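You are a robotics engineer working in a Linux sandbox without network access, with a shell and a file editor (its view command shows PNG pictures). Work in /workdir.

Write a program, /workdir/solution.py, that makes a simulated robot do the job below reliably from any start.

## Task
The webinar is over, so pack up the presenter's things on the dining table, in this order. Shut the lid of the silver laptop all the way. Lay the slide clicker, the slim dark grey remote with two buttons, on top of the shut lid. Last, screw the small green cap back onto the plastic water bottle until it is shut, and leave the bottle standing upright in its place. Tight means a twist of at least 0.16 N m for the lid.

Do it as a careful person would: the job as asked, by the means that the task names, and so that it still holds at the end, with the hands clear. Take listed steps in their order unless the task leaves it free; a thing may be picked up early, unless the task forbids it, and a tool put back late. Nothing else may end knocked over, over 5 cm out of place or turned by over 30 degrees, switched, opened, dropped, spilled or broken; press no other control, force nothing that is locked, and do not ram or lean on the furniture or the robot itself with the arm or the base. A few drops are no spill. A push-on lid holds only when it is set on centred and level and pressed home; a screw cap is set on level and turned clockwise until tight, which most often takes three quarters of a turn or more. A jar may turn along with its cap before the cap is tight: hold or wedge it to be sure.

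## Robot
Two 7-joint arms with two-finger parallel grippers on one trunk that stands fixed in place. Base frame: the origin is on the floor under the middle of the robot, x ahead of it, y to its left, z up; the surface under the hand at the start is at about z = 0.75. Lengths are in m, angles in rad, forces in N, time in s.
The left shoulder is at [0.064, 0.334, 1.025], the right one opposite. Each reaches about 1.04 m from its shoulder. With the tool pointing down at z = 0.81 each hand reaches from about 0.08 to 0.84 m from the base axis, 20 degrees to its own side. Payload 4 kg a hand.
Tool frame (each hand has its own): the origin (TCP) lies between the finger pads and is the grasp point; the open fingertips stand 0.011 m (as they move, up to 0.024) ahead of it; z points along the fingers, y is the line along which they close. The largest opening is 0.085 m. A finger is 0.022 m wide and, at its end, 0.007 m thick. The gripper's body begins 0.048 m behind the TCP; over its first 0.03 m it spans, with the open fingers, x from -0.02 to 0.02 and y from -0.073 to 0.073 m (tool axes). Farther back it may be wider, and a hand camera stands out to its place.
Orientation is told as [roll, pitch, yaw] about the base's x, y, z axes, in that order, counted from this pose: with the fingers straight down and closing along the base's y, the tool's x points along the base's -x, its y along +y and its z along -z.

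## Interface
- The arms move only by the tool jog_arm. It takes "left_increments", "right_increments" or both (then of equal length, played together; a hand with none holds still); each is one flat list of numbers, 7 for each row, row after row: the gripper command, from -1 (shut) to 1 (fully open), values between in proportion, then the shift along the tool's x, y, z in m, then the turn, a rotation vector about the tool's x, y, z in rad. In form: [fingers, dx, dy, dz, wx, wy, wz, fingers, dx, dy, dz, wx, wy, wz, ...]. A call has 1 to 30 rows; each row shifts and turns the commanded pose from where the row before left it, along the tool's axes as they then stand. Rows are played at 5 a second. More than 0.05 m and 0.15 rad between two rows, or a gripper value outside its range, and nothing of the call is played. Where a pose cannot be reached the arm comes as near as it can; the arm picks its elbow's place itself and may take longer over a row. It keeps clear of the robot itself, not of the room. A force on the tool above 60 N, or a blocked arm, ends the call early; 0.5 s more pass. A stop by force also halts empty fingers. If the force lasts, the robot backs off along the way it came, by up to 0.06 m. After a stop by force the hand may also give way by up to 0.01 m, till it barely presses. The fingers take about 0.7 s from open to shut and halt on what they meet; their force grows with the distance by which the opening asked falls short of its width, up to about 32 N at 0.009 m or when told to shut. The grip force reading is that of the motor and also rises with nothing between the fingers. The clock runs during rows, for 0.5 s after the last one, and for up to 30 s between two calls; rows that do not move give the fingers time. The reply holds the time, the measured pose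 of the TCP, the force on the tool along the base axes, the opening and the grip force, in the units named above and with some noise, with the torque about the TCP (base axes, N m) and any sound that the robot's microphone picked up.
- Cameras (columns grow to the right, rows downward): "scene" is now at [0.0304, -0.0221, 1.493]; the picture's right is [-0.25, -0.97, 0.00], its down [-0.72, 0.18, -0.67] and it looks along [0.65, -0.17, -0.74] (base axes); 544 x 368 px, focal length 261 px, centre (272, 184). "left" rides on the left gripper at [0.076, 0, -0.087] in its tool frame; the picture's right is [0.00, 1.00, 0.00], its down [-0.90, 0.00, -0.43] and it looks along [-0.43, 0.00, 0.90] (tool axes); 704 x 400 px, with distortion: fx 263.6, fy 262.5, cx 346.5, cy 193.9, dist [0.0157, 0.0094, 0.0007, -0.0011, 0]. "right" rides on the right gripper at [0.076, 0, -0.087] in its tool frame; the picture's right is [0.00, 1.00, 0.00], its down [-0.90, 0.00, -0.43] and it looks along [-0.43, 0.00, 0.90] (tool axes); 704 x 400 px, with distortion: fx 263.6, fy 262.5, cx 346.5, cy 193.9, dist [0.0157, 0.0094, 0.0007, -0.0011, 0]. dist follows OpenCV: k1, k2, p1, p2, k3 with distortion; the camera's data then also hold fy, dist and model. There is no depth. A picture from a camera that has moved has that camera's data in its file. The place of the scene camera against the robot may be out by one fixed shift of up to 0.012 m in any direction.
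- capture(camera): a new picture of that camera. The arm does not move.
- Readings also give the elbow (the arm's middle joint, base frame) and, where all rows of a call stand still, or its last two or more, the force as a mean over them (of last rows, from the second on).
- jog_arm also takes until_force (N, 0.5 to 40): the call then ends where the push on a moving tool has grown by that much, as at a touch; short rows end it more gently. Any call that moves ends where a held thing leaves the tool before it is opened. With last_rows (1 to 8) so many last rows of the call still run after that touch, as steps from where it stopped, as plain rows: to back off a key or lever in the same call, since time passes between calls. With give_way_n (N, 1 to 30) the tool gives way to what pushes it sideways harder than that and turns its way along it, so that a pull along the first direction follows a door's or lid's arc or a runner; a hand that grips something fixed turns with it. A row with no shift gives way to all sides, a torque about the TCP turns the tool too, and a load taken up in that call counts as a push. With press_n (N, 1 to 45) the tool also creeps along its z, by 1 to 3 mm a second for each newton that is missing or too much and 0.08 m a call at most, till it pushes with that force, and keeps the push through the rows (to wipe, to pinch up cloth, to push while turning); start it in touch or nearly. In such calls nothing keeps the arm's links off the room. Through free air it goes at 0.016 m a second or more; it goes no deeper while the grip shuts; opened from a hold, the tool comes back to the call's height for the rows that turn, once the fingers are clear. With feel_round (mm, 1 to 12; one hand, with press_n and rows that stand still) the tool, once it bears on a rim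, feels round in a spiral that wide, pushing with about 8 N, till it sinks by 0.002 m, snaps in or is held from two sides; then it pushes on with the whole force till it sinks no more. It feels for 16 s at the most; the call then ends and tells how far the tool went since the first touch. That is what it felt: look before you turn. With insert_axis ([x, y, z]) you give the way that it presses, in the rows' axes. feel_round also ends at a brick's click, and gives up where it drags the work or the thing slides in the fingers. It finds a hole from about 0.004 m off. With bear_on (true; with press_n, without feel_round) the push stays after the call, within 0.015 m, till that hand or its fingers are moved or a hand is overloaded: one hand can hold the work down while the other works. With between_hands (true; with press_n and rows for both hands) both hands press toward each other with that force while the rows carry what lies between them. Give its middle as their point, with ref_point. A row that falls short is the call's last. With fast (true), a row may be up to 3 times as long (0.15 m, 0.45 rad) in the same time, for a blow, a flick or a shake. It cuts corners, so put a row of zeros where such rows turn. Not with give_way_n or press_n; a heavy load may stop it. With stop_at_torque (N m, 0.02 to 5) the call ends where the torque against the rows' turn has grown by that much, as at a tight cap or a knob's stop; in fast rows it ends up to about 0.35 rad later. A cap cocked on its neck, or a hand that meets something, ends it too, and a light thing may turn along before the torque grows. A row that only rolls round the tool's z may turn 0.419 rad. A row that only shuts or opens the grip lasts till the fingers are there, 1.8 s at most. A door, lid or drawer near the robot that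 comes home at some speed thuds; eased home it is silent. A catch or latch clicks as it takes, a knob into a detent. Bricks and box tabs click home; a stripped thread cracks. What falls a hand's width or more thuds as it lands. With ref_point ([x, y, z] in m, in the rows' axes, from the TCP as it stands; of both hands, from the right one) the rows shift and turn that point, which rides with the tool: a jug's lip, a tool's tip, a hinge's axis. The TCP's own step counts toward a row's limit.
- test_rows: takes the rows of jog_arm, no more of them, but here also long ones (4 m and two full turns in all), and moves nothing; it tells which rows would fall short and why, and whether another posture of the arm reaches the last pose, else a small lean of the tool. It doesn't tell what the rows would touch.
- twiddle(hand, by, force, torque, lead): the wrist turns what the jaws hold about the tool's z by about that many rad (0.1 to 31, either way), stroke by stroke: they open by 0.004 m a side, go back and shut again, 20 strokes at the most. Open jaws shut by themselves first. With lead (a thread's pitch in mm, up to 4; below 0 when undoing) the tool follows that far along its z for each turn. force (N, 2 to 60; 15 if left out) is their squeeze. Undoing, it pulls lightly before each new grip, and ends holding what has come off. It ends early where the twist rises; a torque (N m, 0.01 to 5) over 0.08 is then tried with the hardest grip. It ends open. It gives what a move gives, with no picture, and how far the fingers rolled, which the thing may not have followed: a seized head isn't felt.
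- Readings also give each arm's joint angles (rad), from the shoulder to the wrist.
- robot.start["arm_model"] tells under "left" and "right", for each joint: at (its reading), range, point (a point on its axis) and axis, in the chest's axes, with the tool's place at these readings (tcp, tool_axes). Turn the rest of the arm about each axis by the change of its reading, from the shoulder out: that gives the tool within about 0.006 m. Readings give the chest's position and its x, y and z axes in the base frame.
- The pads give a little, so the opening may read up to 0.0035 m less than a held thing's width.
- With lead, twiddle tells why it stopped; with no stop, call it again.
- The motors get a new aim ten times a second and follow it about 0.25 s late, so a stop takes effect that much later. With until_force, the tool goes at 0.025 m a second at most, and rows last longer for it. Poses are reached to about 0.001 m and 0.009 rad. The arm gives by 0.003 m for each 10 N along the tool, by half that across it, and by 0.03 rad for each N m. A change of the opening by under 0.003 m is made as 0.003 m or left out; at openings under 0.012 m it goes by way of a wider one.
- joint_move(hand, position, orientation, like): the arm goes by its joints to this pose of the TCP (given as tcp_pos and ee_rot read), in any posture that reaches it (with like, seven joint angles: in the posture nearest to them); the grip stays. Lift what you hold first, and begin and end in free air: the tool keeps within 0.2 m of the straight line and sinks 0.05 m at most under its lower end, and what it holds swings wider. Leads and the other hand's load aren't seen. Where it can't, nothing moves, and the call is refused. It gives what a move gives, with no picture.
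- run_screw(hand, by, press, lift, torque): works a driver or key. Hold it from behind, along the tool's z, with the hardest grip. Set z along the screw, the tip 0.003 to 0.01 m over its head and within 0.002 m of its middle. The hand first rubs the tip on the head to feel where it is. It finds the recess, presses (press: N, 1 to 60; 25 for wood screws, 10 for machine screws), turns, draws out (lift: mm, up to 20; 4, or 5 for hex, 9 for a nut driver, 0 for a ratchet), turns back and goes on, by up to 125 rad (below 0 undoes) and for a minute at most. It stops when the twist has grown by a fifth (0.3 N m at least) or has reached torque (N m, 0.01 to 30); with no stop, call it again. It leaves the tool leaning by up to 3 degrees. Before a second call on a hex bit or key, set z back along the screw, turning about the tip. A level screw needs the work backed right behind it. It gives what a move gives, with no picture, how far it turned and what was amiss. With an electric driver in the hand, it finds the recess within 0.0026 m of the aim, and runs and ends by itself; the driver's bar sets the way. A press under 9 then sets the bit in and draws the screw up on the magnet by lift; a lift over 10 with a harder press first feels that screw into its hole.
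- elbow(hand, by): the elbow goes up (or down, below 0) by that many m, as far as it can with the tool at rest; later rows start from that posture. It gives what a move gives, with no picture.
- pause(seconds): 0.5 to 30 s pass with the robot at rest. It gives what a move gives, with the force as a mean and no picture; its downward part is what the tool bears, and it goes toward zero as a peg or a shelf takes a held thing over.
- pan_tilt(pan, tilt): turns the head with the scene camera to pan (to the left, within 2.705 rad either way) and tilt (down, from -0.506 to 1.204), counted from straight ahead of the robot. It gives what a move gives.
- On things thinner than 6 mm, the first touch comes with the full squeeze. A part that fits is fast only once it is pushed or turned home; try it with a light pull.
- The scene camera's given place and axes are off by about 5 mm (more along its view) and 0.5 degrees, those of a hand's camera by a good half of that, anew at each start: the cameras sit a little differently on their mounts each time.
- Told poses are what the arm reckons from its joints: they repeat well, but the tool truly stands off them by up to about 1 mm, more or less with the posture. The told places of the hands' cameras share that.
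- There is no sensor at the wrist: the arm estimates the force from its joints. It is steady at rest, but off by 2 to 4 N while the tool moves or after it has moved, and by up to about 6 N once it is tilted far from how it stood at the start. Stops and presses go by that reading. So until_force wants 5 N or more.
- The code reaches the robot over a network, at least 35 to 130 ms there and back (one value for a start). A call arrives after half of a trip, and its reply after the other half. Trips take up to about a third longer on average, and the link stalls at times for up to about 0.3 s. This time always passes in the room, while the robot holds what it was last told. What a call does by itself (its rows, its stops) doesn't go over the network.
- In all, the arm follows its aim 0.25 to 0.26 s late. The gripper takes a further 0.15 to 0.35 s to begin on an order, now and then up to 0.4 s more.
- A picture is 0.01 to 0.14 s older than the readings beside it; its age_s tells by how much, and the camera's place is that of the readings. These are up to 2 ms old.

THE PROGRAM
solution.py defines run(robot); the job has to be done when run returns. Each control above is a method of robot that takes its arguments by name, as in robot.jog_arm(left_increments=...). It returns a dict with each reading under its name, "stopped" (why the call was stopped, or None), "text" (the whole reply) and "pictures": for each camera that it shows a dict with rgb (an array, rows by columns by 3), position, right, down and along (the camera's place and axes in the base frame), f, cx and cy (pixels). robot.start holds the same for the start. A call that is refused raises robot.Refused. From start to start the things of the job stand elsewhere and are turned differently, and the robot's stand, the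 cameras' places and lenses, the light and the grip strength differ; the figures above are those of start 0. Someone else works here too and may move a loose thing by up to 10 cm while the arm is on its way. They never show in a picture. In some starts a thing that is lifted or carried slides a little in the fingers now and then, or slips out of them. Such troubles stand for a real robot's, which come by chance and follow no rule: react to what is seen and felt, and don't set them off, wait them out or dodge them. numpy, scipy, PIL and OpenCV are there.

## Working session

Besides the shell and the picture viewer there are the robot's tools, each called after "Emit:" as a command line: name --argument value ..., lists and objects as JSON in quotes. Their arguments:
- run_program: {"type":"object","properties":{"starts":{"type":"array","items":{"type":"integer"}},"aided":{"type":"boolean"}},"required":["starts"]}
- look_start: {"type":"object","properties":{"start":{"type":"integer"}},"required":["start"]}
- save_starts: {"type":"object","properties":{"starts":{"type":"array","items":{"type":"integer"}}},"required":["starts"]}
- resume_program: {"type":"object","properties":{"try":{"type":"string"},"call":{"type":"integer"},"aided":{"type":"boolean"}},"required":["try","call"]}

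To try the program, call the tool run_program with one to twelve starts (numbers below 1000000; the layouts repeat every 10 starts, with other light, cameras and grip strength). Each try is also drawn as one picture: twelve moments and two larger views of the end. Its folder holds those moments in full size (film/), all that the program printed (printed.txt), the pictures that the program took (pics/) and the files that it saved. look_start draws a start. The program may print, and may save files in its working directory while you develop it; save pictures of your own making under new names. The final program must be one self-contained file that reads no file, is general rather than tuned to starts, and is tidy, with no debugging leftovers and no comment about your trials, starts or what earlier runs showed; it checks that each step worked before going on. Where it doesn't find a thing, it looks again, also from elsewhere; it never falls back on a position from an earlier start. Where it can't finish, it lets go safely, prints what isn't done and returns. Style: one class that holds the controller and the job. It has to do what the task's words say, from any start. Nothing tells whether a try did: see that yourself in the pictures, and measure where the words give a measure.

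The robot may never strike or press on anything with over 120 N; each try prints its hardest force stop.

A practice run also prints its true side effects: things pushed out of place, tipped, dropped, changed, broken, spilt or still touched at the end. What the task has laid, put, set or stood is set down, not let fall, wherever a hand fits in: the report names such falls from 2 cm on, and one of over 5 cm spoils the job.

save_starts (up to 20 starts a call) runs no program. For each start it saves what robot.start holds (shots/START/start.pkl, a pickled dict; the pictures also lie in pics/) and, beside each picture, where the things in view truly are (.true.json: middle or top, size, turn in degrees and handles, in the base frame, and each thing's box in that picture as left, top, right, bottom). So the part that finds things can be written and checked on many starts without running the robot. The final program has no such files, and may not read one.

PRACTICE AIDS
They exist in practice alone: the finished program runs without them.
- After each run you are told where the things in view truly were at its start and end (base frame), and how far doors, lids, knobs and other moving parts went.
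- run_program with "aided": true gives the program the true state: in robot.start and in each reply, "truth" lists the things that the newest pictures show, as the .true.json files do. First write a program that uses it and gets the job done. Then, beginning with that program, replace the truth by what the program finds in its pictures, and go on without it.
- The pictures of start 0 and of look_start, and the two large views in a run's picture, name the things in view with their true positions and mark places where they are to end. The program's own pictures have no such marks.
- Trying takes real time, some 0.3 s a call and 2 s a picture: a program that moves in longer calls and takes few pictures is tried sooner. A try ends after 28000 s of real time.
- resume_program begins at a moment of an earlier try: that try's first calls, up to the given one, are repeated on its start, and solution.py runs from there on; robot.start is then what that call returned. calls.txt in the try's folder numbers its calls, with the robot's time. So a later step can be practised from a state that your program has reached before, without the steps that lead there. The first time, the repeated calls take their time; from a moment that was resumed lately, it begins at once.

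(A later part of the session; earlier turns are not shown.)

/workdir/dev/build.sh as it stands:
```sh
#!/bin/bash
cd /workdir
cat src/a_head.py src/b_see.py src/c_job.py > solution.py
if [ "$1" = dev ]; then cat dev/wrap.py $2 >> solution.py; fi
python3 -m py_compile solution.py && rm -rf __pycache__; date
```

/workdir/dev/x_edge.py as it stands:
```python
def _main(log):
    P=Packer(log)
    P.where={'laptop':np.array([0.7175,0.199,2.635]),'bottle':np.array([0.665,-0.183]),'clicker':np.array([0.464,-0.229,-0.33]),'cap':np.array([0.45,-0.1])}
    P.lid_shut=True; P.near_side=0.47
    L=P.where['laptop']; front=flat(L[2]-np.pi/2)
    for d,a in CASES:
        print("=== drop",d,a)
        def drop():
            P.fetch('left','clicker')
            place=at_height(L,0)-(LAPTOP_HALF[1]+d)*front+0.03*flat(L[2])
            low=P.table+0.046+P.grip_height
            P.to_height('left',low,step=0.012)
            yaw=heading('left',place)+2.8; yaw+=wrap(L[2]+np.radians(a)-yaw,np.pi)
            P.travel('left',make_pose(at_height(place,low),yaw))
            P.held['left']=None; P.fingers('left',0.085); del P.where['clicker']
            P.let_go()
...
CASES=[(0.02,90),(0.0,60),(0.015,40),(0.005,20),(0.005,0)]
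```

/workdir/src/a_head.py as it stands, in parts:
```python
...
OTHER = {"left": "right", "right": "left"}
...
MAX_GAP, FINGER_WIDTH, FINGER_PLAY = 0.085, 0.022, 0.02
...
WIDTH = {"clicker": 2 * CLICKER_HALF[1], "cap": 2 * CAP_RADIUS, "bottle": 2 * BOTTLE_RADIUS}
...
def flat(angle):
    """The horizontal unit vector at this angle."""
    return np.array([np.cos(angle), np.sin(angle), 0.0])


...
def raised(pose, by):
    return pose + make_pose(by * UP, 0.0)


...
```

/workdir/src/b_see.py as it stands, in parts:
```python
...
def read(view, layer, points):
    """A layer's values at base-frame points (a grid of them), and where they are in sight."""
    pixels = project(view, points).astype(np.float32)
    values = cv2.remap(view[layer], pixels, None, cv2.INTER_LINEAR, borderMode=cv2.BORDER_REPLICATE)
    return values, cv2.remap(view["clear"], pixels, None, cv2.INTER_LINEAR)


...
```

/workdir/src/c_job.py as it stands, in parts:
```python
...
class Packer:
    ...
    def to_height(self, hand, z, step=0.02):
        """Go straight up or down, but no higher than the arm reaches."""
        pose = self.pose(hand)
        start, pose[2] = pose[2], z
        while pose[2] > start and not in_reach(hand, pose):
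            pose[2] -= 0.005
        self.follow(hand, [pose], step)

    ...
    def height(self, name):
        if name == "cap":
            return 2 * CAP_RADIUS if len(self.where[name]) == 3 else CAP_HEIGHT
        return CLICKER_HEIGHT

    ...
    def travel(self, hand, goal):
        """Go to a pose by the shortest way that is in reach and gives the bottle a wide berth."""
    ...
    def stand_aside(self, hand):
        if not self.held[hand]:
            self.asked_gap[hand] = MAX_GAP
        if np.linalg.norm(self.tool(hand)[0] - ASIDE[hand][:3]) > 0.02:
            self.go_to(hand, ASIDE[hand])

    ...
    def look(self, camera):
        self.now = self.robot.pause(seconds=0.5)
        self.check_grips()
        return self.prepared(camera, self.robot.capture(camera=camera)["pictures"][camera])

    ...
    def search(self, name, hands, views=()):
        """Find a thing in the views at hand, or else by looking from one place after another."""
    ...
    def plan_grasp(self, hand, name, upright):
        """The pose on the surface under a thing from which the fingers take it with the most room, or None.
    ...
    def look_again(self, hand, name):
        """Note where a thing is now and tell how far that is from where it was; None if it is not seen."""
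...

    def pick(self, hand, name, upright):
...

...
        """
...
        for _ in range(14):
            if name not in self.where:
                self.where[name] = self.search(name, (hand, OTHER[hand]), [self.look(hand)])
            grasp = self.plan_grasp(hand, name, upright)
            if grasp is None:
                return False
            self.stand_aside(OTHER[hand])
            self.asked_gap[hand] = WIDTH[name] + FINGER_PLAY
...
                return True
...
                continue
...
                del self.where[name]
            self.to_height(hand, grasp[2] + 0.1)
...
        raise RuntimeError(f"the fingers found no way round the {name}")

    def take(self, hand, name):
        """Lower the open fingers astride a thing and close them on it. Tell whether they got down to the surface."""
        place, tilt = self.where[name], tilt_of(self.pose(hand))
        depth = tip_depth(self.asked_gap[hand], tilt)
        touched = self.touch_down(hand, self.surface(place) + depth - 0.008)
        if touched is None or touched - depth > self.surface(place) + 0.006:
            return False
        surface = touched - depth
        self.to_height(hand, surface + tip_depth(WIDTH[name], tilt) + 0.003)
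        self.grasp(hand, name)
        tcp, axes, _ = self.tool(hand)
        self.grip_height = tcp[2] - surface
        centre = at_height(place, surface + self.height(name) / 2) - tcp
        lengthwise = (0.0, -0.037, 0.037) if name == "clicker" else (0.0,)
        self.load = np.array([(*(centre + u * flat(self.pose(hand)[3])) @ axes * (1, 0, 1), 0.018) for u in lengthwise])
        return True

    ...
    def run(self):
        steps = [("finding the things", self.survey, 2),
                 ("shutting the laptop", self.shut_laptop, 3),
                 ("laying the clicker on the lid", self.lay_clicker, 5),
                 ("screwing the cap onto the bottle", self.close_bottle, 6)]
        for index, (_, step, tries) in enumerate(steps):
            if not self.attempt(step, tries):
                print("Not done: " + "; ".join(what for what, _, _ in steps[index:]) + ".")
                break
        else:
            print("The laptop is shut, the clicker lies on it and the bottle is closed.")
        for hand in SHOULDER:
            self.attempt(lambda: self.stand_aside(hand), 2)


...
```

Emit:
resume_program --try "017_start5" --call 16 --aided true

```text
start 5: the program ran to its end; ended at 607 s after 409 calls; force stops 0; side effects: none; picture: runs/019_start5/film.png
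truly, at the start (base frame, m): laptop lid middle [0.645, 0.071, 0.872], turned to 101.5 degrees (shut 0.0, open 105.0); slide clicker middle [0.464, -0.229, 0.759], turned -19.0 degrees; laptop middle [0.717, 0.199, 0.759], turned 151.0 degrees; water bottle middle [0.665, -0.183, 0.856], turned 46.0 degrees; clicker back button middle [0.47, -0.231, 0.768], slid to -0.0 (shut 0.0, open 0.002); clicker next button middle [0.492, -0.239, 0.768], slid to -0.0 (shut 0.0, open 0.002); lid middle [0.45, -0.1, 0.756], turned 0.0 degrees
truly, at the end (base frame, m): laptop lid middle [0.715, 0.193, 0.77], turned to -0.0 degrees (shut 0.0, open 105.0); slide clicker middle [0.613, 0.069, 0.773], turned 58.0 degrees; laptop middle [0.718, 0.199, 0.758], turned 151.0 degrees; water bottle middle [0.665, -0.183, 0.856], turned 46.0 degrees; clicker next button middle [0.628, 0.091, 0.789], slid to -0.0 (shut 0.0, open 0.002); clicker back button middle [0.615, 0.072, 0.783], slid to -0.0 (shut 0.0, open 0.002); lid middle [0.45, -0.1, 0.756], turned 0.0 degrees; left mouse button middle [0.395, 0.209, 0.771], slid to -0.0 (shut 0.0, open 0.001); mouse pad middle [0.424, 0.252, 0.762], turned 0.0 degrees; computer mouse middle [0.396, 0.239, 0.768], turned 146.0 degrees; right mouse button middle [0.369, 0.226, 0.771], slid to -0.0 (shut 0.0, open 0.001); round placemat middle [0.916, -0.134, 0.751], turned 0.0 degrees; glass vase middle [0.947, -0.11, 0.806], turned 0.0 degrees; calla lily bunch middle [0.935, -0.111, 0.911], turned 0.0 degrees
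truly, parts that move: laptop lid turns from 0 (shut) to 105 (open) degrees: 101.5 at the start, -0 to 101.5 on the way, -0 at the end; clicker back button slides from 0 (shut) to 2 (open) mm: -0 at the start, -0 to -0 on the way, -0 at the end; clicker next button slides from 0 (shut) to 2 (open) mm: -0 at the start, -0 to -0 on the way, -0 at the end; left mouse button slides from 0 (shut) to 1 (open) mm: -0 at the start, -0 to -0 on the way, -0 at the end; mouse wheel turns from 0 (shut) to 360 (open) degrees: 0 at the start, 0 to 0 on the way, 0 at the end; right mouse button slides from 0 (shut) to 1 (open) mm: -0 at the start, -0 to -0 on the way, -0 at the end
[0.613, 0.069, 0.773],58.0,15 w=[0.665, -0.183, 0.856],46.0,0 l=[0.45, -0.1, 0.756],0.0,0 [0.6159, 0.0719, 0.8731]
      match_clicker [0.6153 0.0729 1.0086] 0.899 1.0s
      match_clicker [0.5556 0.1103 5.7343] 0.617 0.9s
#392 t=583.3 l travel<pick [0.6147, 0.0727, 0.8024] [-0.005, 0.002, 1.009] F [-1.0, 0.5, -0.1] Tz -0.04 g 0.0539 0.1
#394 pic111 left look_again<pick s=[0.613, 0.069, 0.773],58.0,15 w=[0.665, -0.183, 0.856],46.0,0 l=[0.45, -0.1, 0.756],0.0,0 [0.6147, 0.0727, 0.8028]
      match_clicker [0.6114 0.0671 4.2411] 0.656 0.9s
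      match_clicker [0.5613 0.0959 2.6514] 0.467 0.9s
#395 t=587.7 l to_height<pick [0.6154, 0.0728, 0.8729] [-0.007, 0.002, 1.009] F [-0.4, -0.1, -0.7] Tz -0.06 g 0.0539 0.1
#396 t=588.5 l travel<pick [0.6157, 0.0727, 0.8734] [0.005, 0.0, 1.009] F [-0.2, 0.4, -0.5] Tz -0.07 g 0.0539 0.1
#398 pic112 left look_again<pick s=[0.613, 0.069, 0.773],58.0,15 w=[0.665, -0.183, 0.856],46.0,0 l=[0.45, -0.1, 0.756],0.0,0 [0.6156, 0.0727, 0.873]
      match_clicker [0.6162 0.0724 1.0137] 0.891 1.2s
      match_clicker [0.5555 0.1115 5.7457] 0.593 1.2s
#399 t=593.0 l travel<pick [0.6159, 0.0725, 0.8034] [0.0, 0.004, 1.009] F [-0.8, -0.2, -0.4] Tz -0.05 g 0.0539 0.1
#401 pic113 left look_again<pick s=[0.613, 0.069, 0.773],58.0,15 w=[0.665, -0.183, 0.856],46.0,0 l=[0.45, -0.1, 0.756],0.0,0 [0.6159, 0.0729, 0.8026]
      match_clicker [0.6128 0.0674 4.209 ] 0.65 0.9s
      match_clicker [0.561  0.0965 2.6409] 0.479 0.8s
#402 t=597.4 l to_height<pick [0.6159, 0.0724, 0.8733] [-0.002, 0.002, 1.009] F [-0.1, 0.1, -0.8] Tz -0.16 g 0.0539 0.0
#403 t=598.2 l travel<pick [0.6158, 0.0724, 0.8734] [-0.002, 0.002, 1.017] F [-0.2, 0.3, -1.6] Tz -0.1 g 0.0539 0.1
#405 pic114 left look_again<pick s=[0.613, 0.069, 0.773],58.0,15 w=[0.665, -0.183, 0.856],46.0,0 l=[0.45, -0.1, 0.756],0.0,0 [0.6158, 0.0725, 0.8732]
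      match_clicker [0.6159 0.0727 1.0144] 0.908 1.0s
      match_clicker [0.5558 0.1109 5.7212] 0.612 0.9s
#406 t=602.2 l travel<pick [0.6165, 0.0736, 0.8031] [0.002, -0.005, 1.018] F [-0.1, -0.5, 0.9] Tz -0.05 g 0.0539 0.0
#408 pic115 left look_again<pick s=[0.613, 0.069, 0.773],58.0,15 w=[0.665, -0.183, 0.856],46.0,0 l=[0.45, -0.1, 0.756],0.0,0 [0.6162, 0.0734, 0.8026]
      match_clicker [0.6121 0.0663 4.0894] 0.641 1.0s
      match_clicker [0.5616 0.0957 2.6543] 0.455 1.0s
#409 t=606.7 l to_height<pick [0.6159, 0.0736, 0.8734] [0.0, -0.005, 1.018] F [0.3, 0.1, -2.1] Tz 0.01 g 0.0539 0.0
Trouble: the fingers found no way round the clicker.
```

```bash
cd /workdir && grep -E '===|Trouble|pic[0-9]|match_cl|put|grasp' runs/019_start5/printed.txt | sed -E 's/ w=\[[^]]*\],[-0-9.]*,[0-9]*//; s/ l=\[[^]]*\],[-0-9.]*,[0-9]*//' | cut -c1-150 | sed -n '28,200p'
```

```text
      match_clicker [0.614  0.0649 4.1504] 0.657 1.0s
      match_clicker [0.5614 0.0958 2.6457] 0.46 0.9s
#41 pic10 left look_again<pick s=[0.613, 0.069, 0.773],58.0,15 [0.6168, 0.0722, 0.8727]
      match_clicker [0.6155 0.0727 1.041 ] 0.908 1.1s
      match_clicker [0.5558 0.1117 5.6993] 0.611 1.1s
#44 pic11 left look_again<pick s=[0.613, 0.069, 0.773],58.0,15 [0.6147, 0.0729, 0.8035]
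      match_clicker [0.6122 0.0662 4.2158] 0.658 1.1s
      match_clicker [0.5607 0.096  2.6239] 0.445 1.0s
#48 pic12 left look_again<pick s=[0.613, 0.069, 0.773],58.0,15 [0.6157, 0.0726, 0.873]
      match_clicker [0.6157 0.0732 1.0584] 0.895 1.0s
      match_clicker [0.5557 0.1113 5.727 ] 0.584 1.0s
#51 pic13 left look_again<pick s=[0.613, 0.069, 0.773],58.0,15 [0.6155, 0.0731, 0.8025]
      match_clicker [0.612  0.0664 4.2136] 0.652 0.9s
      match_clicker [0.5625 0.0943 2.6449] 0.451 0.8s
#55 pic14 left look_again<pick s=[0.613, 0.069, 0.773],58.0,15 [0.6159, 0.0733, 0.8731]
      match_clicker [0.6156 0.0728 1.0422] 0.896 0.9s
      match_clicker [0.5569 0.1111 5.724 ] 0.588 0.9s
#58 pic15 left look_again<pick s=[0.613, 0.069, 0.773],58.0,15 [0.6155, 0.0726, 0.8024]
      match_clicker [0.611  0.0674 4.2542] 0.644 0.9s
      match_clicker [0.5615 0.0944 2.6496] 0.458 1.0s
#62 pic16 left look_again<pick s=[0.613, 0.069, 0.773],58.0,15 [0.6159, 0.0732, 0.8733]
      match_clicker [0.6151 0.0728 1.0407] 0.887 1.0s
      match_clicker [0.5559 0.1107 5.7653] 0.588 1.0s
#65 pic17 left look_again<pick s=[0.613, 0.069, 0.773],58.0,15 [0.6147, 0.0726, 0.8027]
      match_clicker [0.6153 0.0724 1.0164] 0.659 0.9s
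      match_clicker [0.5606 0.0946 2.6468] 0.445 0.9s
Trouble: the fingers found no way round the clicker.
#69 pic18 left look_again<pick s=[0.613, 0.069, 0.773],58.0,15 [0.6154, 0.0728, 0.8723]
      match_clicker [0.6153 0.0728 1.0334] 0.897 1.0s
      match_clicker [0.5556 0.1101 5.7742] 0.584 0.9s
#72 pic19 left look_again<pick s=[0.613, 0.069, 0.773],58.0,15 [0.615, 0.0723, 0.8033]
      match_clicker [0.6108 0.0662 4.2523] 0.665 0.8s
      match_clicker [0.5616 0.0951 2.646 ] 0.453 0.8s
#76 pic20 left look_again<pick s=[0.613, 0.069, 0.773],58.0,15 [0.6151, 0.0721, 0.8729]
      match_clicker [0.6152 0.0734 1.0362] 0.886 1.0s
      match_clicker [0.5557 0.1105 5.7137] 0.609 0.9s
#79 pic21 left look_again<pick s=[0.613, 0.069, 0.773],58.0,15 [0.6157, 0.0732, 0.8032]
      match_clicker [0.6108 0.0659 4.2682] 0.649 0.9s
      match_clicker [0.5616 0.097  2.7131] 0.456 1.1s
#83 pic22 left look_again<pick s=[0.613, 0.069, 0.773],58.0,15 [0.6152, 0.0725, 0.873]
      match_clicker [0.6158 0.0726 1.0494] 0.883 1.0s
      match_clicker [0.5558 0.112  5.7324] 0.588 0.9s
#86 pic23 left look_again<pick s=[0.613, 0.069, 0.773],58.0,15 [0.6158, 0.073, 0.8033]
      match_clicker [0.6105 0.0662 4.2612] 0.649 1.0s
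      match_clicker [0.562  0.0967 2.7048] 0.441 1.0s
#90 pic24 left look_again<pick s=[0.613, 0.069, 0.773],58.0,15 [0.6156, 0.0723, 0.8739]
      match_clicker [0.6153 0.0731 0.9969] 0.898 1.5s
      match_clicker [0.5552 0.1106 5.7388] 0.589 1.4s
#93 pic25 left look_again<pick s=[0.613, 0.069, 0.773],58.0,15 [0.6152, 0.0723, 0.8022]
      match_clicker [0.6112 0.0672 4.2405] 0.657 1.1s
      match_clicker [0.5599 0.0965 2.6059] 0.447 1.0s
#97 pic26 left look_again<pick s=[0.613, 0.069, 0.773],58.0,15 [0.6157, 0.0724, 0.8726]
      match_clicker [0.6157 0.0729 0.9934] 0.875 1.0s
      match_clicker [0.5557 0.1113 5.7358] 0.605 0.8s
#100 pic27 left look_again<pick s=[0.613, 0.069, 0.773],58.0,15 [0.6154, 0.0731, 0.8027]
      match_clicker [0.6106 0.067  4.2362] 0.651 0.9s
      match_clicker [0.5607 0.0952 2.6468] 0.458 1.0s
#104 pic28 left look_again<pick s=[0.613, 0.069, 0.773],58.0,15 [0.6155, 0.0726, 0.8734]
      match_clicker [0.6157 0.0727 1.0494] 0.897 1.0s
      match_clicker [0.5558 0.1114 5.7159] 0.591 1.0s
#107 pic29 left look_again<pick s=[0.613, 0.069, 0.773],58.0,15 [0.6163, 0.0729, 0.8027]
      match_clicker [0.6146 0.0652 4.1292] 0.658 1.0s
      match_clicker [0.5613 0.0968 2.6228] 0.443 1.0s
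#111 pic30 left look_again<pick s=[0.613, 0.069, 0.773],58.0,15 [0.6156, 0.0725, 0.8724]
      match_clicker [0.6156 0.0727 1.044 ] 0.891 1.0s
      match_clicker [0.5567 0.1103 5.718 ] 0.596 0.9s
#114 pic31 left look_again<pick s=[0.613, 0.069, 0.773],58.0,15 [0.6154, 0.0731, 0.8031]
      match_clicker [0.6125 0.0667 4.2047] 0.646 1.0s
      match_clicker [0.5617 0.097  2.7081] 0.454 1.2s
Trouble: the fingers found no way round the clicker.
#118 pic32 left look_again<pick s=[0.613, 0.069, 0.773],58.0,15 [0.6157, 0.073, 0.8731]
      match_clicker [0.6148 0.073  0.9772] 0.897 1.0s
      match_clicker [0.5561 0.1103 5.6988] 0.587 0.9s
#121 pic33 left look_again<pick s=[0.613, 0.069, 0.773],58.0,15 [0.6149, 0.0725, 0.8024]
      match_clicker [0.6115 0.0657 4.2445] 0.654 1.0s
      match_clicker [0.561  0.0953 2.6581] 0.475 1.0s
#125 pic34 left look_again<pick s=[0.613, 0.069, 0.773],58.0,15 [0.6156, 0.0725, 0.8726]
      match_clicker [0.616  0.0723 1.0563] 0.909 1.0s
      match_clicker [0.5555 0.1111 5.749 ] 0.599 1.0s
#128 pic35 left look_again<pick s=[0.613, 0.069, 0.773],58.0,15 [0.6157, 0.0726, 0.8026]
      match_clicker [0.6138 0.0654 4.1629] 0.65 1.1s
      match_clicker [0.5609 0.0964 2.6238] 0.448 1.0s
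#132 pic36 left look_again<pick s=[0.613, 0.069, 0.773],58.0,15 [0.6155, 0.0722, 0.8725]
      match_clicker [0.6154 0.0732 1.0502] 0.895 1.1s
      match_clicker [0.5571 0.11   5.7476] 0.601 1.0s
#135 pic37 left look_again<pick s=[0.613, 0.069, 0.773],58.0,15 [0.6156, 0.0727, 0.8029]
      match_clicker [0.6124 0.067  4.2167] 0.655 1.1s
      match_clicker [0.5615 0.0959 2.6476] 0.442 1.0s
#139 pic38 left look_again<pick s=[0.613, 0.069, 0.773],58.0,15 [0.6162, 0.0725, 0.8736]
      match_clicker [0.6158 0.0728 1.0101] 0.901 1.0s
      match_clicker [0.5558 0.1105 5.7056] 0.621 0.9s
#142 pic39 left look_again<pick s=[0.613, 0.069, 0.773],58.0,15 [0.6154, 0.0731, 0.8023]
      match_clicker [0.6108 0.0666 4.2509] 0.653 1.1s
      match_clicker [0.5615 0.0953 2.6621] 0.461 1.0s
#146 pic40 left look_again<pick s=[0.613, 0.069, 0.773],58.0,15 [0.6157, 0.0732, 0.8731]
      match_clicker [0.6158 0.0726 1.0499] 0.905 1.0s
      match_clicker [0.5555 0.1122 5.7276] 0.6 1.0s
#149 pic41 left look_again<pick s=[0.613, 0.069, 0.773],58.0,15 [0.6159, 0.0729, 0.803]
      match_clicker [0.6114 0.0671 4.0953] 0.653 0.9s
      match_clicker [0.5615 0.0948 2.6454] 0.461 0.9s
#153 pic42 left look_again<pick s=[0.613, 0.069, 0.773],58.0,15 [0.6159, 0.0723, 0.8729]
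      match_clicker [0.6156 0.0726 1.0217] 0.889 1.0s
      match_clicker [0.5578 0.1101 5.7274] 0.588 1.0s
#156 pic43 left look_again<pick s=[0.613, 0.069, 0.773],58.0,15 [0.6153, 0.0722, 0.8035]
      match_clicker [0.6136 0.0648 4.1575] 0.663 1.0s
      match_clicker [0.5611 0.0944 2.6532] 0.456 0.9s
#160 pic44 left look_again<pick s=[0.613, 0.069, 0.773],58.0,15 [0.6155, 0.0719, 0.8721]
      match_clicker [0.6153 0.073  1.0418] 0.903 1.0s
      match_clicker [0.5563 0.1108 5.7237] 0.608 0.9s
#163 pic45 left look_again<pick s=[0.613, 0.069, 0.773],58.0,15 [0.6156, 0.0738, 0.8028]
      match_clicker [0.6117 0.0672 4.09  ] 0.644 0.8s
      match_clicker [0.5617 0.0969 2.7051] 0.477 0.9s
Trouble: the fingers found no way round the clicker.
=== lay False
=== drop 0.0 60
#167 pic46 left look_again<pick s=[0.613, 0.069, 0.773],58.0,15 [0.6156, 0.0729, 0.873]
      match_clicker [0.6156 0.0727 1.0478] 0.889 0.9s
      match_clicker [0.5561 0.1115 5.7019] 0.592 1.1s
#170 pic47 left look_again<pick s=[0.613, 0.069, 0.773],58.0,15 [0.6161, 0.0728, 0.8032]
      match_clicker [0.6127 0.0669 4.2072] 0.653 1.1s
      match_clicker [0.5622 0.0975 2.7098] 0.453 1.1s
#174 pic48 left look_again<pick s=[0.613, 0.069, 0.773],58.0,15 [0.6158, 0.0728, 0.873]
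      match_clicker [0.6156 0.0729 1.0531] 0.895 1.1s
      match_clicker [0.5549 0.1098 5.7491] 0.602 1.2s
#177 pic49 left look_again<pick s=[0.613, 0.069, 0.773],58.0,15 [0.6155, 0.0728, 0.8028]
      match_clicker [0.6145 0.065  4.1313] 0.656 0.8s
      match_clicker [0.562  0.0961 2.6453] 0.446 0.8s
#181 pic50 left look_again<pick s=[0.613, 0.069, 0.773],58.0,15 [0.6162, 0.0728, 0.8729]
      match_clicker [0.6159 0.0726 1.0338] 0.897 1.0s
      match_clicker [0.5567 0.1107 5.7353] 0.597 0.9s
#184 pic51 left look_again<pick s=[0.613, 0.069, 0.773],58.0,15 [0.6155, 0.0729, 0.803]
      match_clicker [0.6121 0.0665 4.2103] 0.649 0.9s
      match_clicker [0.5615 0.0964 2.63  ] 0.463 1.0s
#188 pic52 left look_again<pick s=[0.613, 0.069, 0.773],58.0,15 [0.6157, 0.0724, 0.8724]
      match_clicker [0.6163 0.0729 1.0248] 0.878 0.9s
      match_clicker [0.5559 0.1108 5.7203] 0.589 0.9s
#191 pic53 left look_again<pick s=[0.613, 0.069, 0.773],58.0,15 [0.6163, 0.0722, 0.8032]
      match_clicker [0.6123 0.0665 4.2083] 0.648 0.9s
      match_clicker [0.5612 0.0948 2.652 ] 0.45 0.9s
#195 pic54 left look_again<pick s=[0.613, 0.069, 0.773],58.0,15 [0.6164, 0.0725, 0.8732]
      match_clicker [0.6156 0.0727 1.0392] 0.905 0.9s
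      match_clicker [0.557  0.1106 5.7242] 0.606 0.9s
#198 pic55 left look_again<pick s=[0.613, 0.069, 0.773],58.0,15 [0.6151, 0.0734, 0.8025]
      match_clicker [0.6123 0.0661 4.2163] 0.657 1.0s
      match_clicker [0.5614 0.0963 2.7154] 0.45 0.9s
#202 pic56 left look_again<pick s=[0.613, 0.069, 0.773],58.0,15 [0.6159, 0.0721, 0.8729]
      match_clicker [0.6157 0.073  1.0516] 0.898 1.0s
      match_clicker [0.5577 0.1104 5.7164] 0.583 1.0s
#205 pic57 left look_again<pick s=[0.613, 0.069, 0.773],58.0,15 [0.6154, 0.0728, 0.8029]
      match_clicker [0.6123 0.0665 4.2089] 0.655 1.0s
      match_clicker [0.5617 0.0969 2.7145] 0.441 1.1s
#209 pic58 left look_again<pick s=[0.613, 0.069, 0.773],58.0,15 [0.6165, 0.0732, 0.8728]
      match_clicker [0.6152 0.0727 1.0321] 0.913 1.0s
      match_clicker [0.5563 0.1114 5.7385] 0.608 1.0s
#212 pic59 left look_again<pick s=[0.613, 0.069, 0.773],58.0,15 [0.6149, 0.0725, 0.803]
      match_clicker [0.6106 0.0658 4.2612] 0.666 0.9s
      match_clicker [0.5615 0.0957 2.6527] 0.448 0.9s
Trouble: the fingers found no way round the clicker.
#216 pic60 left look_again<pick s=[0.613, 0.069, 0.773],58.0,15 [0.6152, 0.0723, 0.8731]
      match_clicker [0.6155 0.073  1.0249] 0.897 0.9s
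      match_clicker [0.5562 0.1119 5.6973] 0.582 1.0s
#219 pic61 left look_again<pick s=[0.613, 0.069, 0.773],58.0,15 [0.6152, 0.0733, 0.8028]
      match_clicker [0.6109 0.0657 4.2658] 0.658 0.9s
      match_clicker [0.5608 0.0952 2.6589] 0.448 0.9s
#223 pic62 left look_again<pick s=[0.613, 0.069, 0.773],58.0,15 [0.616, 0.0728, 0.873]
      match_clicker [0.6148 0.0731 0.9754] 0.896 1.0s
      match_clicker [0.5557 0.1109 5.7092] 0.609 1.1s
#226 pic63 left look_again<pick s=[0.613, 0.069, 0.773],58.0,15 [0.6144, 0.0736, 0.8034]
      match_clicker [0.613  0.0664 4.1961] 0.662 0.9s
      match_clicker [0.5594 0.0969 2.6214] 0.467 0.9s
#230 pic64 left look_again<pick s=[0.613, 0.069, 0.773],58.0,15 [0.6146, 0.073, 0.8724]
      match_clicker [0.6162 0.0722 1.0443] 0.898 1.1s
      match_clicker [0.5558 0.1107 5.7324] 0.602 1.0s
```

```bash
cd /workdir && python3 - <<'E'
p='src/c_job.py'; s=open(p).read()
old=s[s.index('    def pick(self, hand, name, upright):'):s.index('    def take(self, hand, name):')]
new='''    def pick(self, hand, name, upright):
        """Take a thing from above, after a far and a close look. Tell whether there was reach and room for it.

        Where the close look fails, a second far look that shows the thing at rest stands in for it.
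        """
        looks, unseen_close = 0, False
        for _ in range(14):
            if name not in self.where:
                self.where[name] = self.search(name, (hand, OTHER[hand]), [self.look(hand)])
            grasp = self.plan_grasp(hand, name, upright)
            if grasp is None:
                return False
            self.stand_aside(OTHER[hand])
            self.asked_gap[hand] = WIDTH[name] + FINGER_PLAY
            self.travel(hand, raised(grasp, self.height(name) + 0.012 if looks else 0.1))
            if looks == 2 and self.take(hand, name):
                return True
            moved = self.look_again(hand, name) if looks < 2 else None
            if moved is not None and moved < (0.008 if looks or unseen_close else 0.025):
                looks += 1 + unseen_close
                continue
            if moved is None and not looks:
                del self.where[name]
            self.to_height(hand, grasp[2] + 0.1)
            looks, unseen_close = 0, moved is None and looks == 1
        raise RuntimeError(f"the fingers found no way round the {name}")

'''
open(p,'w').write(s.replace(old,new))
E
cat > dev/brief.py <<'E'
import sys,re
# usage: brief.py run [letter]  -- events and changes of one thing's true pose
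k=sys.argv[2] if len(sys.argv)>2 else 's'; last=None; n=0; best=[]
for l in open(f'/workdir/runs/{sys.argv[1]}/printed.txt'):
    l=l.rstrip()
    if l.startswith(('===','Trouble','The ','Not ','Traceback')) or 'Error' in l: print(l[:150], f'[{n} looks]'); n=0
    m=re.match(r'(#\d+) (pic\d+) \w+ (\S+).* '+k+r'=(\[[^\]]*\]\S*)',l)
    if m:
        n+=1
        if m[4]!=last: print('  ',m[1],m[2],m[3],m[4]); last=m[4]
E
sed -i 's/P.attempt(P.lay_clicker,3))/ok:=P.attempt(P.lay_clicker,1))\n        if not ok: break/' dev/x_edge.py; sed -i 's/print("=== lay",ok:=P.attempt(P.lay_clicker,1))/print("=== lay",(ok:=P.attempt(P.lay_clicker,2)))/' dev/x_edge.py; tail -5 dev/x_edge.py; dev/build.sh dev dev/x_edge.py; grep -n 'seat_cap' -A22 src/c_job.py | sed -n 10,22p
```

```text
            P.let_go()
        if not P.attempt(drop,5): break
        print("=== lay",(ok:=P.attempt(P.lay_clicker,2)))
        if not ok: break
CASES=[(0.02,90),(0.0,60),(0.015,40),(0.005,20),(0.005,0)]
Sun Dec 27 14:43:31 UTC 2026
545-            self.follow("right", [ready], step=0.01)
546-            if apart(self.pose("right"), ready) < 0.0005:
547-                break
548-        if self.touch_down("right", on_rim - 0.014, step=0.0015) is None:
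549-            raise RuntimeError("the cap did not meet the neck")
550-        for search in ({}, {"feel_round": 5.0}):
551-            if self.tool("right")[0][2] > on_rim - 0.004:
552-                self.play("right", [np.zeros(6)] * 8, press_n=8.0, **search)
553-        if self.tool("right")[0][2] > on_rim - 0.004:
554-            raise RuntimeError("the cap did not go over the neck")
555-
556-    def twist(self):
557-        return self.now["right_wrist_torque"][2]
```

Emit:
resume_program --try "017_start5" --call 16 --aided true

```text
start 5: the program ran to its end; ended at 264 s after 128 calls; force stops 0; side effects: none; picture: runs/020_start5/film.png
truly, at the start (base frame, m): laptop lid middle [0.645, 0.071, 0.872], turned to 101.5 degrees (shut 0.0, open 105.0); slide clicker middle [0.464, -0.229, 0.759], turned -19.0 degrees; laptop middle [0.717, 0.199, 0.759], turned 151.0 degrees; water bottle middle [0.665, -0.183, 0.856], turned 46.0 degrees; clicker back button middle [0.47, -0.231, 0.768], slid to -0.0 (shut 0.0, open 0.002); clicker next button middle [0.492, -0.239, 0.768], slid to -0.0 (shut 0.0, open 0.002); lid middle [0.45, -0.1, 0.756], turned 0.0 degrees
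truly, at the end (base frame, m): laptop lid middle [0.715, 0.193, 0.77], turned to -0.0 degrees (shut 0.0, open 105.0); slide clicker middle [0.609, 0.065, 0.759], turned 160.0 degrees; laptop middle [0.718, 0.199, 0.758], turned 151.0 degrees; water bottle middle [0.665, -0.183, 0.856], turned 46.0 degrees; clicker next button middle [0.581, 0.075, 0.768], slid to -0.0 (shut 0.0, open 0.002); clicker back button middle [0.603, 0.067, 0.768], slid to -0.0 (shut 0.0, open 0.002); lid middle [0.45, -0.1, 0.756], turned 0.0 degrees; left mouse button middle [0.395, 0.209, 0.771], slid to -0.0 (shut 0.0, open 0.001); computer mouse middle [0.396, 0.239, 0.768], turned 146.0 degrees; mouse pad middle [0.424, 0.252, 0.762], turned 0.0 degrees; right mouse button middle [0.369, 0.226, 0.771], slid to -0.0 (shut 0.0, open 0.001); calla lily bunch middle [0.935, -0.111, 0.911], turned 0.0 degrees; glass vase middle [0.947, -0.11, 0.806], turned 0.0 degrees; round placemat middle [0.916, -0.134, 0.751], turned 0.0 degrees
truly, parts that move: laptop lid turns from 0 (shut) to 105 (open) degrees: 101.5 at the start, -0 to 101.5 on the way, -0 at the end; clicker back button slides from 0 (shut) to 2 (open) mm: -0 at the start, -0 to -0 on the way, -0 at the end; clicker next button slides from 0 (shut) to 2 (open) mm: -0 at the start, -0 to -0 on the way, -0 at the end; left mouse button slides from 0 (shut) to 1 (open) mm: -0 at the start, -0 to -0 on the way, -0 at the end; mouse wheel turns from 0 (shut) to 360 (open) degrees: 0 at the start, 0 to 0 on the way, 0 at the end; right mouse button slides from 0 (shut) to 1 (open) mm: -0 at the start, -0 to -0 on the way, -0 at the end
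-0.9, 0.5, 0.3] Tz 0.06 g 0.0542 0.4 stopped in row 16 (left hand): FORCE
#111 t=235.2 l to_height<take [0.5769, 0.0715, 0.7752] [0.0, 0.0, 2.906] F [-0.9, -0.3, -1.9] Tz 0.02 g 0.0542 0.0
#112 t=236.3 l fingers<grasp [0.5767, 0.0716, 0.776] [0.0, 0.0, 2.911] F [-0.5, 0.8, -0.5] Tz -0.02 g 0.0339 29.1
#113 t=237.8 l to_height<set_down [0.577, 0.0718, 0.8225] [0.0, 0.0, 2.911] F [-0.7, -0.2, -1.2] Tz 0.1 g 0.0 23.3 stopped in row 4 (left hand): the held thing left the tool
Trouble: the clicker slipped out of the fingers.
#114 t=239.3 l to_height<rise [0.5766, 0.0719, 0.9222] [0.0, 0.0, 2.911] F [-0.5, -0.3, -0.8] Tz 0.06 g 0.0 23.9
#116 pic22 left pick<fetch s=[0.612, 0.065, 0.759],164.0,0 w=[0.665, -0.183, 0.856],46.0,0 l=[0.45, -0.1, 0.756],0.0,0 [0.5768, 0.0717, 0.9224]
      match_clicker [0.6107 0.0646 2.8426] 0.993 2.8s
      match_clicker [0.5632 0.1169 5.8135] 0.512 2.6s
#117 t=246.8 l travel<pick [0.5771, 0.075, 0.8728] [-0.002, -0.003, 2.847] F [-0.4, 0.7, 1.2] Tz 0.06 g 0.0542 0.1
#119 pic23 left look_again<pick s=[0.612, 0.065, 0.759],164.0,0 w=[0.665, -0.183, 0.856],46.0,0 l=[0.45, -0.1, 0.756],0.0,0 [0.5767, 0.075, 0.8735]
      match_clicker [0.6105 0.0651 2.84  ] 0.995 1.1s
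      match_clicker [0.5984 0.0991 2.6919] 0.461 1.0s
#120 t=251.1 l travel<pick [0.5762, 0.0759, 0.8027] [0.0, -0.002, 2.84] F [-0.2, -0.7, -1.2] Tz 0.06 g 0.0542 0.1
#122 pic24 left look_again<pick s=[0.612, 0.065, 0.759],164.0,0 w=[0.665, -0.183, 0.856],46.0,0 l=[0.45, -0.1, 0.756],0.0,0 [0.5758, 0.0761, 0.8025]
      match_clicker [0.611  0.0643 2.8541] 0.993 1.2s
      match_clicker [0.5711 0.0828 0.621 ] 0.338 1.0s
#123 t=255.3 l travel<pick [0.5764, 0.0742, 0.8031] [-0.003, 0.007, 2.848] F [-0.4, -0.2, -0.6] Tz 0.06 g 0.0542 0.0
#124 t=259.0 l touch_down<take [0.5766, 0.0746, 0.77] [-0.002, 0.005, 2.846] F [-0.3, 0.4, 1.9] Tz 0.1 g 0.0542 0.3 stopped in row 16 (left hand): FORCE
#125 t=259.7 l to_height<take [0.5775, 0.0747, 0.776] [-0.003, 0.007, 2.847] F [-0.2, -0.4, -1.1] Tz -0.01 g 0.0542 0.0
#126 t=261.0 l fingers<grasp [0.577, 0.0747, 0.7762] [-0.003, 0.007, 2.847] F [0.2, 0.7, -1.4] Tz -0.07 g 0.0339 29.0
#127 t=262.6 l to_height<set_down [0.5766, 0.0745, 0.822] [-0.003, 0.009, 2.847] F [-0.2, -0.6, -0.7] Tz 0.12 g 0.0 23.6 stopped in row 4 (left hand): the held thing left the tool
Trouble: the clicker slipped out of the fingers.
#128 t=264.3 l to_height<rise [0.5769, 0.075, 0.9223] [-0.003, 0.009, 2.849] F [-0.9, -1.1, -1.2] Tz 0.1 g 0.0 24.0
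=== lay False
```

```bash
cd /workdir && python3 dev/brief.py $(ls runs | tail -1) | head -60
```

```text
=== drop 0.02 90 [0 looks]
   #4 pic1 look_again<pick [0.464, -0.229, 0.759],-19.0,0
Trouble: the clicker slipped out of the fingers. [2 looks]
   #15 pic3 pick<fetch [0.463, -0.227, 0.759],-16.0,0
   #31 pic6 pick<fetch [0.611, 0.072, 0.773],68.0,15
   #52 pic10 look_again<lay_clicker [0.715, 0.194, 0.782],61.0,0
=== lay True [8 looks]
=== drop 0.0 60 [0 looks]
   #68 pic13 pick<fetch [0.613, 0.078, 0.774],-130.0,16
   #86 pic16 look_again<lay_clicker [0.725, 0.212, 0.782],-119.0,0
=== lay True [6 looks]
=== drop 0.015 40 [0 looks]
   #102 pic19 pick<fetch [0.612, 0.063, 0.759],167.0,0
Trouble: the clicker slipped out of the fingers. [5 looks]
   #116 pic22 pick<fetch [0.612, 0.065, 0.759],164.0,0
Trouble: the clicker slipped out of the fingers. [3 looks]
=== lay False [0 looks]
```

```bash
cd /workdir && python3 - <<'E'
p='src/c_job.py'; s=open(p).read()
s=s.replace('self.lay_clicker, 5)','self.lay_clicker, 12)').replace('self.close_bottle, 6)','self.close_bottle, 12)')
open(p,'w').write(s)
p='dev/x_edge.py'; s=open(p).read()
s=s.replace("[0.7175,0.199,2.635]","[0.7175,0.149,2.635]").replace("[0.665,-0.183]","[0.658,-0.116]").replace("[0.464,-0.229,-0.33]","[0.545,-0.113,-1.257]").replace("[0.45,-0.1]","[0.45,-0.15]")
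s=s.replace("0.03*flat(L[2])","0.06*flat(L[2])")
s=s[:s.index('CASES=[(0.02')]+"CASES=[(0.0,30),(0.005,20),(0.005,0),(0.012,0)]\n"
open(p,'w').write(s)
E
dev/build.sh dev dev/x_edge.py
```

```text
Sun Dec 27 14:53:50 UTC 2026
```

Emit:
resume_program --try "017_start3" --call 16 --aided true

```text
start 3: the program ran to its end; ended at 69 s after 17 calls; force stops 0; side effects: none; picture: runs/021_start3/film.png
truly, at the start (base frame, m): laptop lid middle [0.645, 0.021, 0.872], turned to 101.5 degrees (shut 0.0, open 105.0); slide clicker middle [0.545, -0.113, 0.759], turned -72.0 degrees; laptop middle [0.717, 0.149, 0.759], turned 151.0 degrees; water bottle middle [0.658, -0.116, 0.856], turned 135.0 degrees; lid middle [0.45, -0.15, 0.756], turned 0.0 degrees; clicker next button middle [0.554, -0.141, 0.768], slid to -0.0 (shut 0.0, open 0.002); clicker back button middle [0.547, -0.119, 0.768], slid to -0.0 (shut 0.0, open 0.002); mouse wheel middle [0.382, 0.168, 0.772], turned to 0.0 degrees (shut 0.0, open 360.0); right mouse button middle [0.369, 0.176, 0.771], slid to -0.0 (shut 0.0, open 0.001); left mouse button middle [0.395, 0.159, 0.771], slid to -0.0 (shut 0.0, open 0.001); computer mouse middle [0.396, 0.189, 0.768], turned 146.0 degrees; mouse pad middle [0.424, 0.202, 0.762], turned 0.0 degrees
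truly, at the end (base frame, m): laptop lid middle [0.715, 0.143, 0.77], turned to -0.0 degrees (shut 0.0, open 105.0); slide clicker middle [0.616, 0.071, 0.782], turned 3.0 degrees; laptop middle [0.718, 0.149, 0.758], turned 151.0 degrees; water bottle middle [0.658, -0.116, 0.856], turned 135.0 degrees; clicker back button middle [0.622, 0.071, 0.791], slid to -0.0 (shut 0.0, open 0.002); clicker next button middle [0.646, 0.072, 0.791], slid to -0.0 (shut 0.0, open 0.002); left mouse button middle [0.395, 0.159, 0.771], slid to -0.0 (shut 0.0, open 0.001); mouse pad middle [0.424, 0.202, 0.762], turned 0.0 degrees; mouse wheel middle [0.382, 0.168, 0.772], turned to 0.0 degrees (shut 0.0, open 360.0); computer mouse middle [0.396, 0.189, 0.768], turned 146.0 degrees; right mouse button middle [0.369, 0.176, 0.771], slid to -0.0 (shut 0.0, open 0.001); lid middle [0.45, -0.15, 0.756], turned 0.0 degrees; calla lily bunch middle [0.935, -0.161, 0.911], turned 0.0 degrees; glass vase middle [0.947, -0.16, 0.806], turned 0.0 degrees; round placemat middle [0.916, -0.184, 0.751], turned 0.0 degrees
truly, parts that move: laptop lid turns from 0 (shut) to 105 (open) degrees: 101.5 at the start, -0 to 101.5 on the way, -0 at the end; clicker next button slides from 0 (shut) to 2 (open) mm: -0 at the start, -0 to -0 on the way, -0 at the end; clicker back button slides from 0 (shut) to 2 (open) mm: -0 at the start, -0 to -0 on the way, -0 at the end; mouse wheel turns from 0 (shut) to 360 (open) degrees: 0 at the start, 0 to 0 on the way, 0 at the end; right mouse button slides from 0 (shut) to 1 (open) mm: -0 at the start, -0 to -0 on the way, -0 at the end; left mouse button slides from 0 (shut) to 1 (open) mm: -0 at the start, -0 to -0 on the way, -0 at the end; f10 key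 slides from 0 (shut) to 2 (open) mm: -0 at the start, -0 to -0 on the way, -0 at the end; quieter key slides from 0 (shut) to 2 (open) mm: -0 at the start, -0 to -0 on the way, -0 at the end
=== drop 0.0 30
#1 t=39.8 r travel<go_to [0.3002, -0.5601, 1.1797] [0.003, 0.003, -1.447] F [-0.9, 0.5, -1.0] Tz 0.02 g 0.0851 0.1
#2 t=43.2 l travel<pick [0.5408, -0.1017, 0.8724] [0.003, -0.004, 1.883] F [-0.7, -0.9, 2.6] Tz -0.05 g 0.0543 0.0
#4 pic1 left look_again<pick s=[0.545, -0.113, 0.759],-72.0,0 w=[0.658, -0.116, 0.856],135.0,0 l=[0.45, -0.15, 0.756],0.0,0 [0.5408, -0.1016, 0.8723]
      match_clicker [ 0.5429 -0.1143  5.0276] 0.998 1.1s
      match_clicker [ 0.6395 -0.0074  2.6463] 0.478 1.0s
#5 t=48.5 l travel<pick [0.5392, -0.1025, 0.8021] [-0.004, 0.0, 1.89] F [1.1, -1.5, 1.7] Tz -0.04 g 0.0543 0.0
#7 pic2 left look_again<pick s=[0.545, -0.113, 0.759],-72.0,0 w=[0.658, -0.116, 0.856],135.0,0 l=[0.45, -0.15, 0.756],0.0,0 [0.5393, -0.1025, 0.8022]
      match_clicker [ 0.5431 -0.1141  5.0486] 0.997 1.0s
      match_clicker [ 0.6521 -0.0598  4.2109] 0.482 1.0s
#8 t=53.3 l travel<pick [0.5393, -0.1027, 0.804] [0.006, 0.0, 1.907] F [0.4, -0.5, 1.2] Tz -0.08 g 0.0543 0.0
#9 t=57.0 l touch_down<take [0.5389, -0.103, 0.7701] [0.006, -0.002, 1.907] F [-0.5, -0.6, 3.6] Tz 0.0 g 0.0543 0.0 stopped in row 16 (left hand): FORCE
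#10 t=57.8 l to_height<take [0.5393, -0.1031, 0.7752] [0.006, -0.002, 1.907] F [-0.3, -0.8, 1.9] Tz -0.1 g 0.0543 0.0
#11 t=59.1 l fingers<grasp [0.5394, -0.1029, 0.7761] [0.006, -0.002, 1.907] F [0.4, -0.5, 2.3] Tz -0.11 g 0.0339 41.9
#12 t=60.5 l to_height<drop [0.5395, -0.103, 0.8218] [0.006, -0.002, 1.907] F [-1.8, -0.3, 0.4] Tz -0.13 g 0.0339 41.6
#13 t=64.2 l travel<drop [0.6054, 0.0719, 0.821] [0.0, 0.002, -3.124] F [-1.0, -0.8, 0.8] Tz 0.04 g 0.0339 42.1
#14 t=65.8 l fingers<drop [0.6058, 0.0721, 0.8219] [0.0, 0.002, -3.126] F [-1.7, -0.7, 0.8] Tz 0.02 g 0.0851 0.0
#15 t=67.5 l to_height<rise [0.6053, 0.0721, 0.9217] [0.0, 0.002, -3.126] F [0.4, -1.7, 1.1] Tz -0.07 g 0.0851 0.1
#17 pic3 left pick<fetch s=[0.616, 0.071, 0.782],3.0,0 w=[0.658, -0.116, 0.856],135.0,0 l=[0.45, -0.15, 0.756],0.0,0 [0.6053, 0.072, 0.9216]
      match_clicker [0.6098 0.0666 0.0993] 0.888 2.5s
      match_clicker [0.5353 0.2419 1.7172] 0.484 2.3s
Trouble: neither hand can get at the clicker.
Trouble: neither hand can get at the clicker.
=== lay False
```

```bash
cd /workdir && python3 dev/brief.py $(ls runs | tail -1) | head -60
```

```text
=== drop 0.0 30 [0 looks]
   #4 pic1 look_again<pick [0.545, -0.113, 0.759],-72.0,0
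   #17 pic3 pick<fetch [0.616, 0.071, 0.782],3.0,0
Trouble: neither hand can get at the clicker. [3 looks]
Trouble: neither hand can get at the clicker. [0 looks]
=== lay False [0 looks]
```

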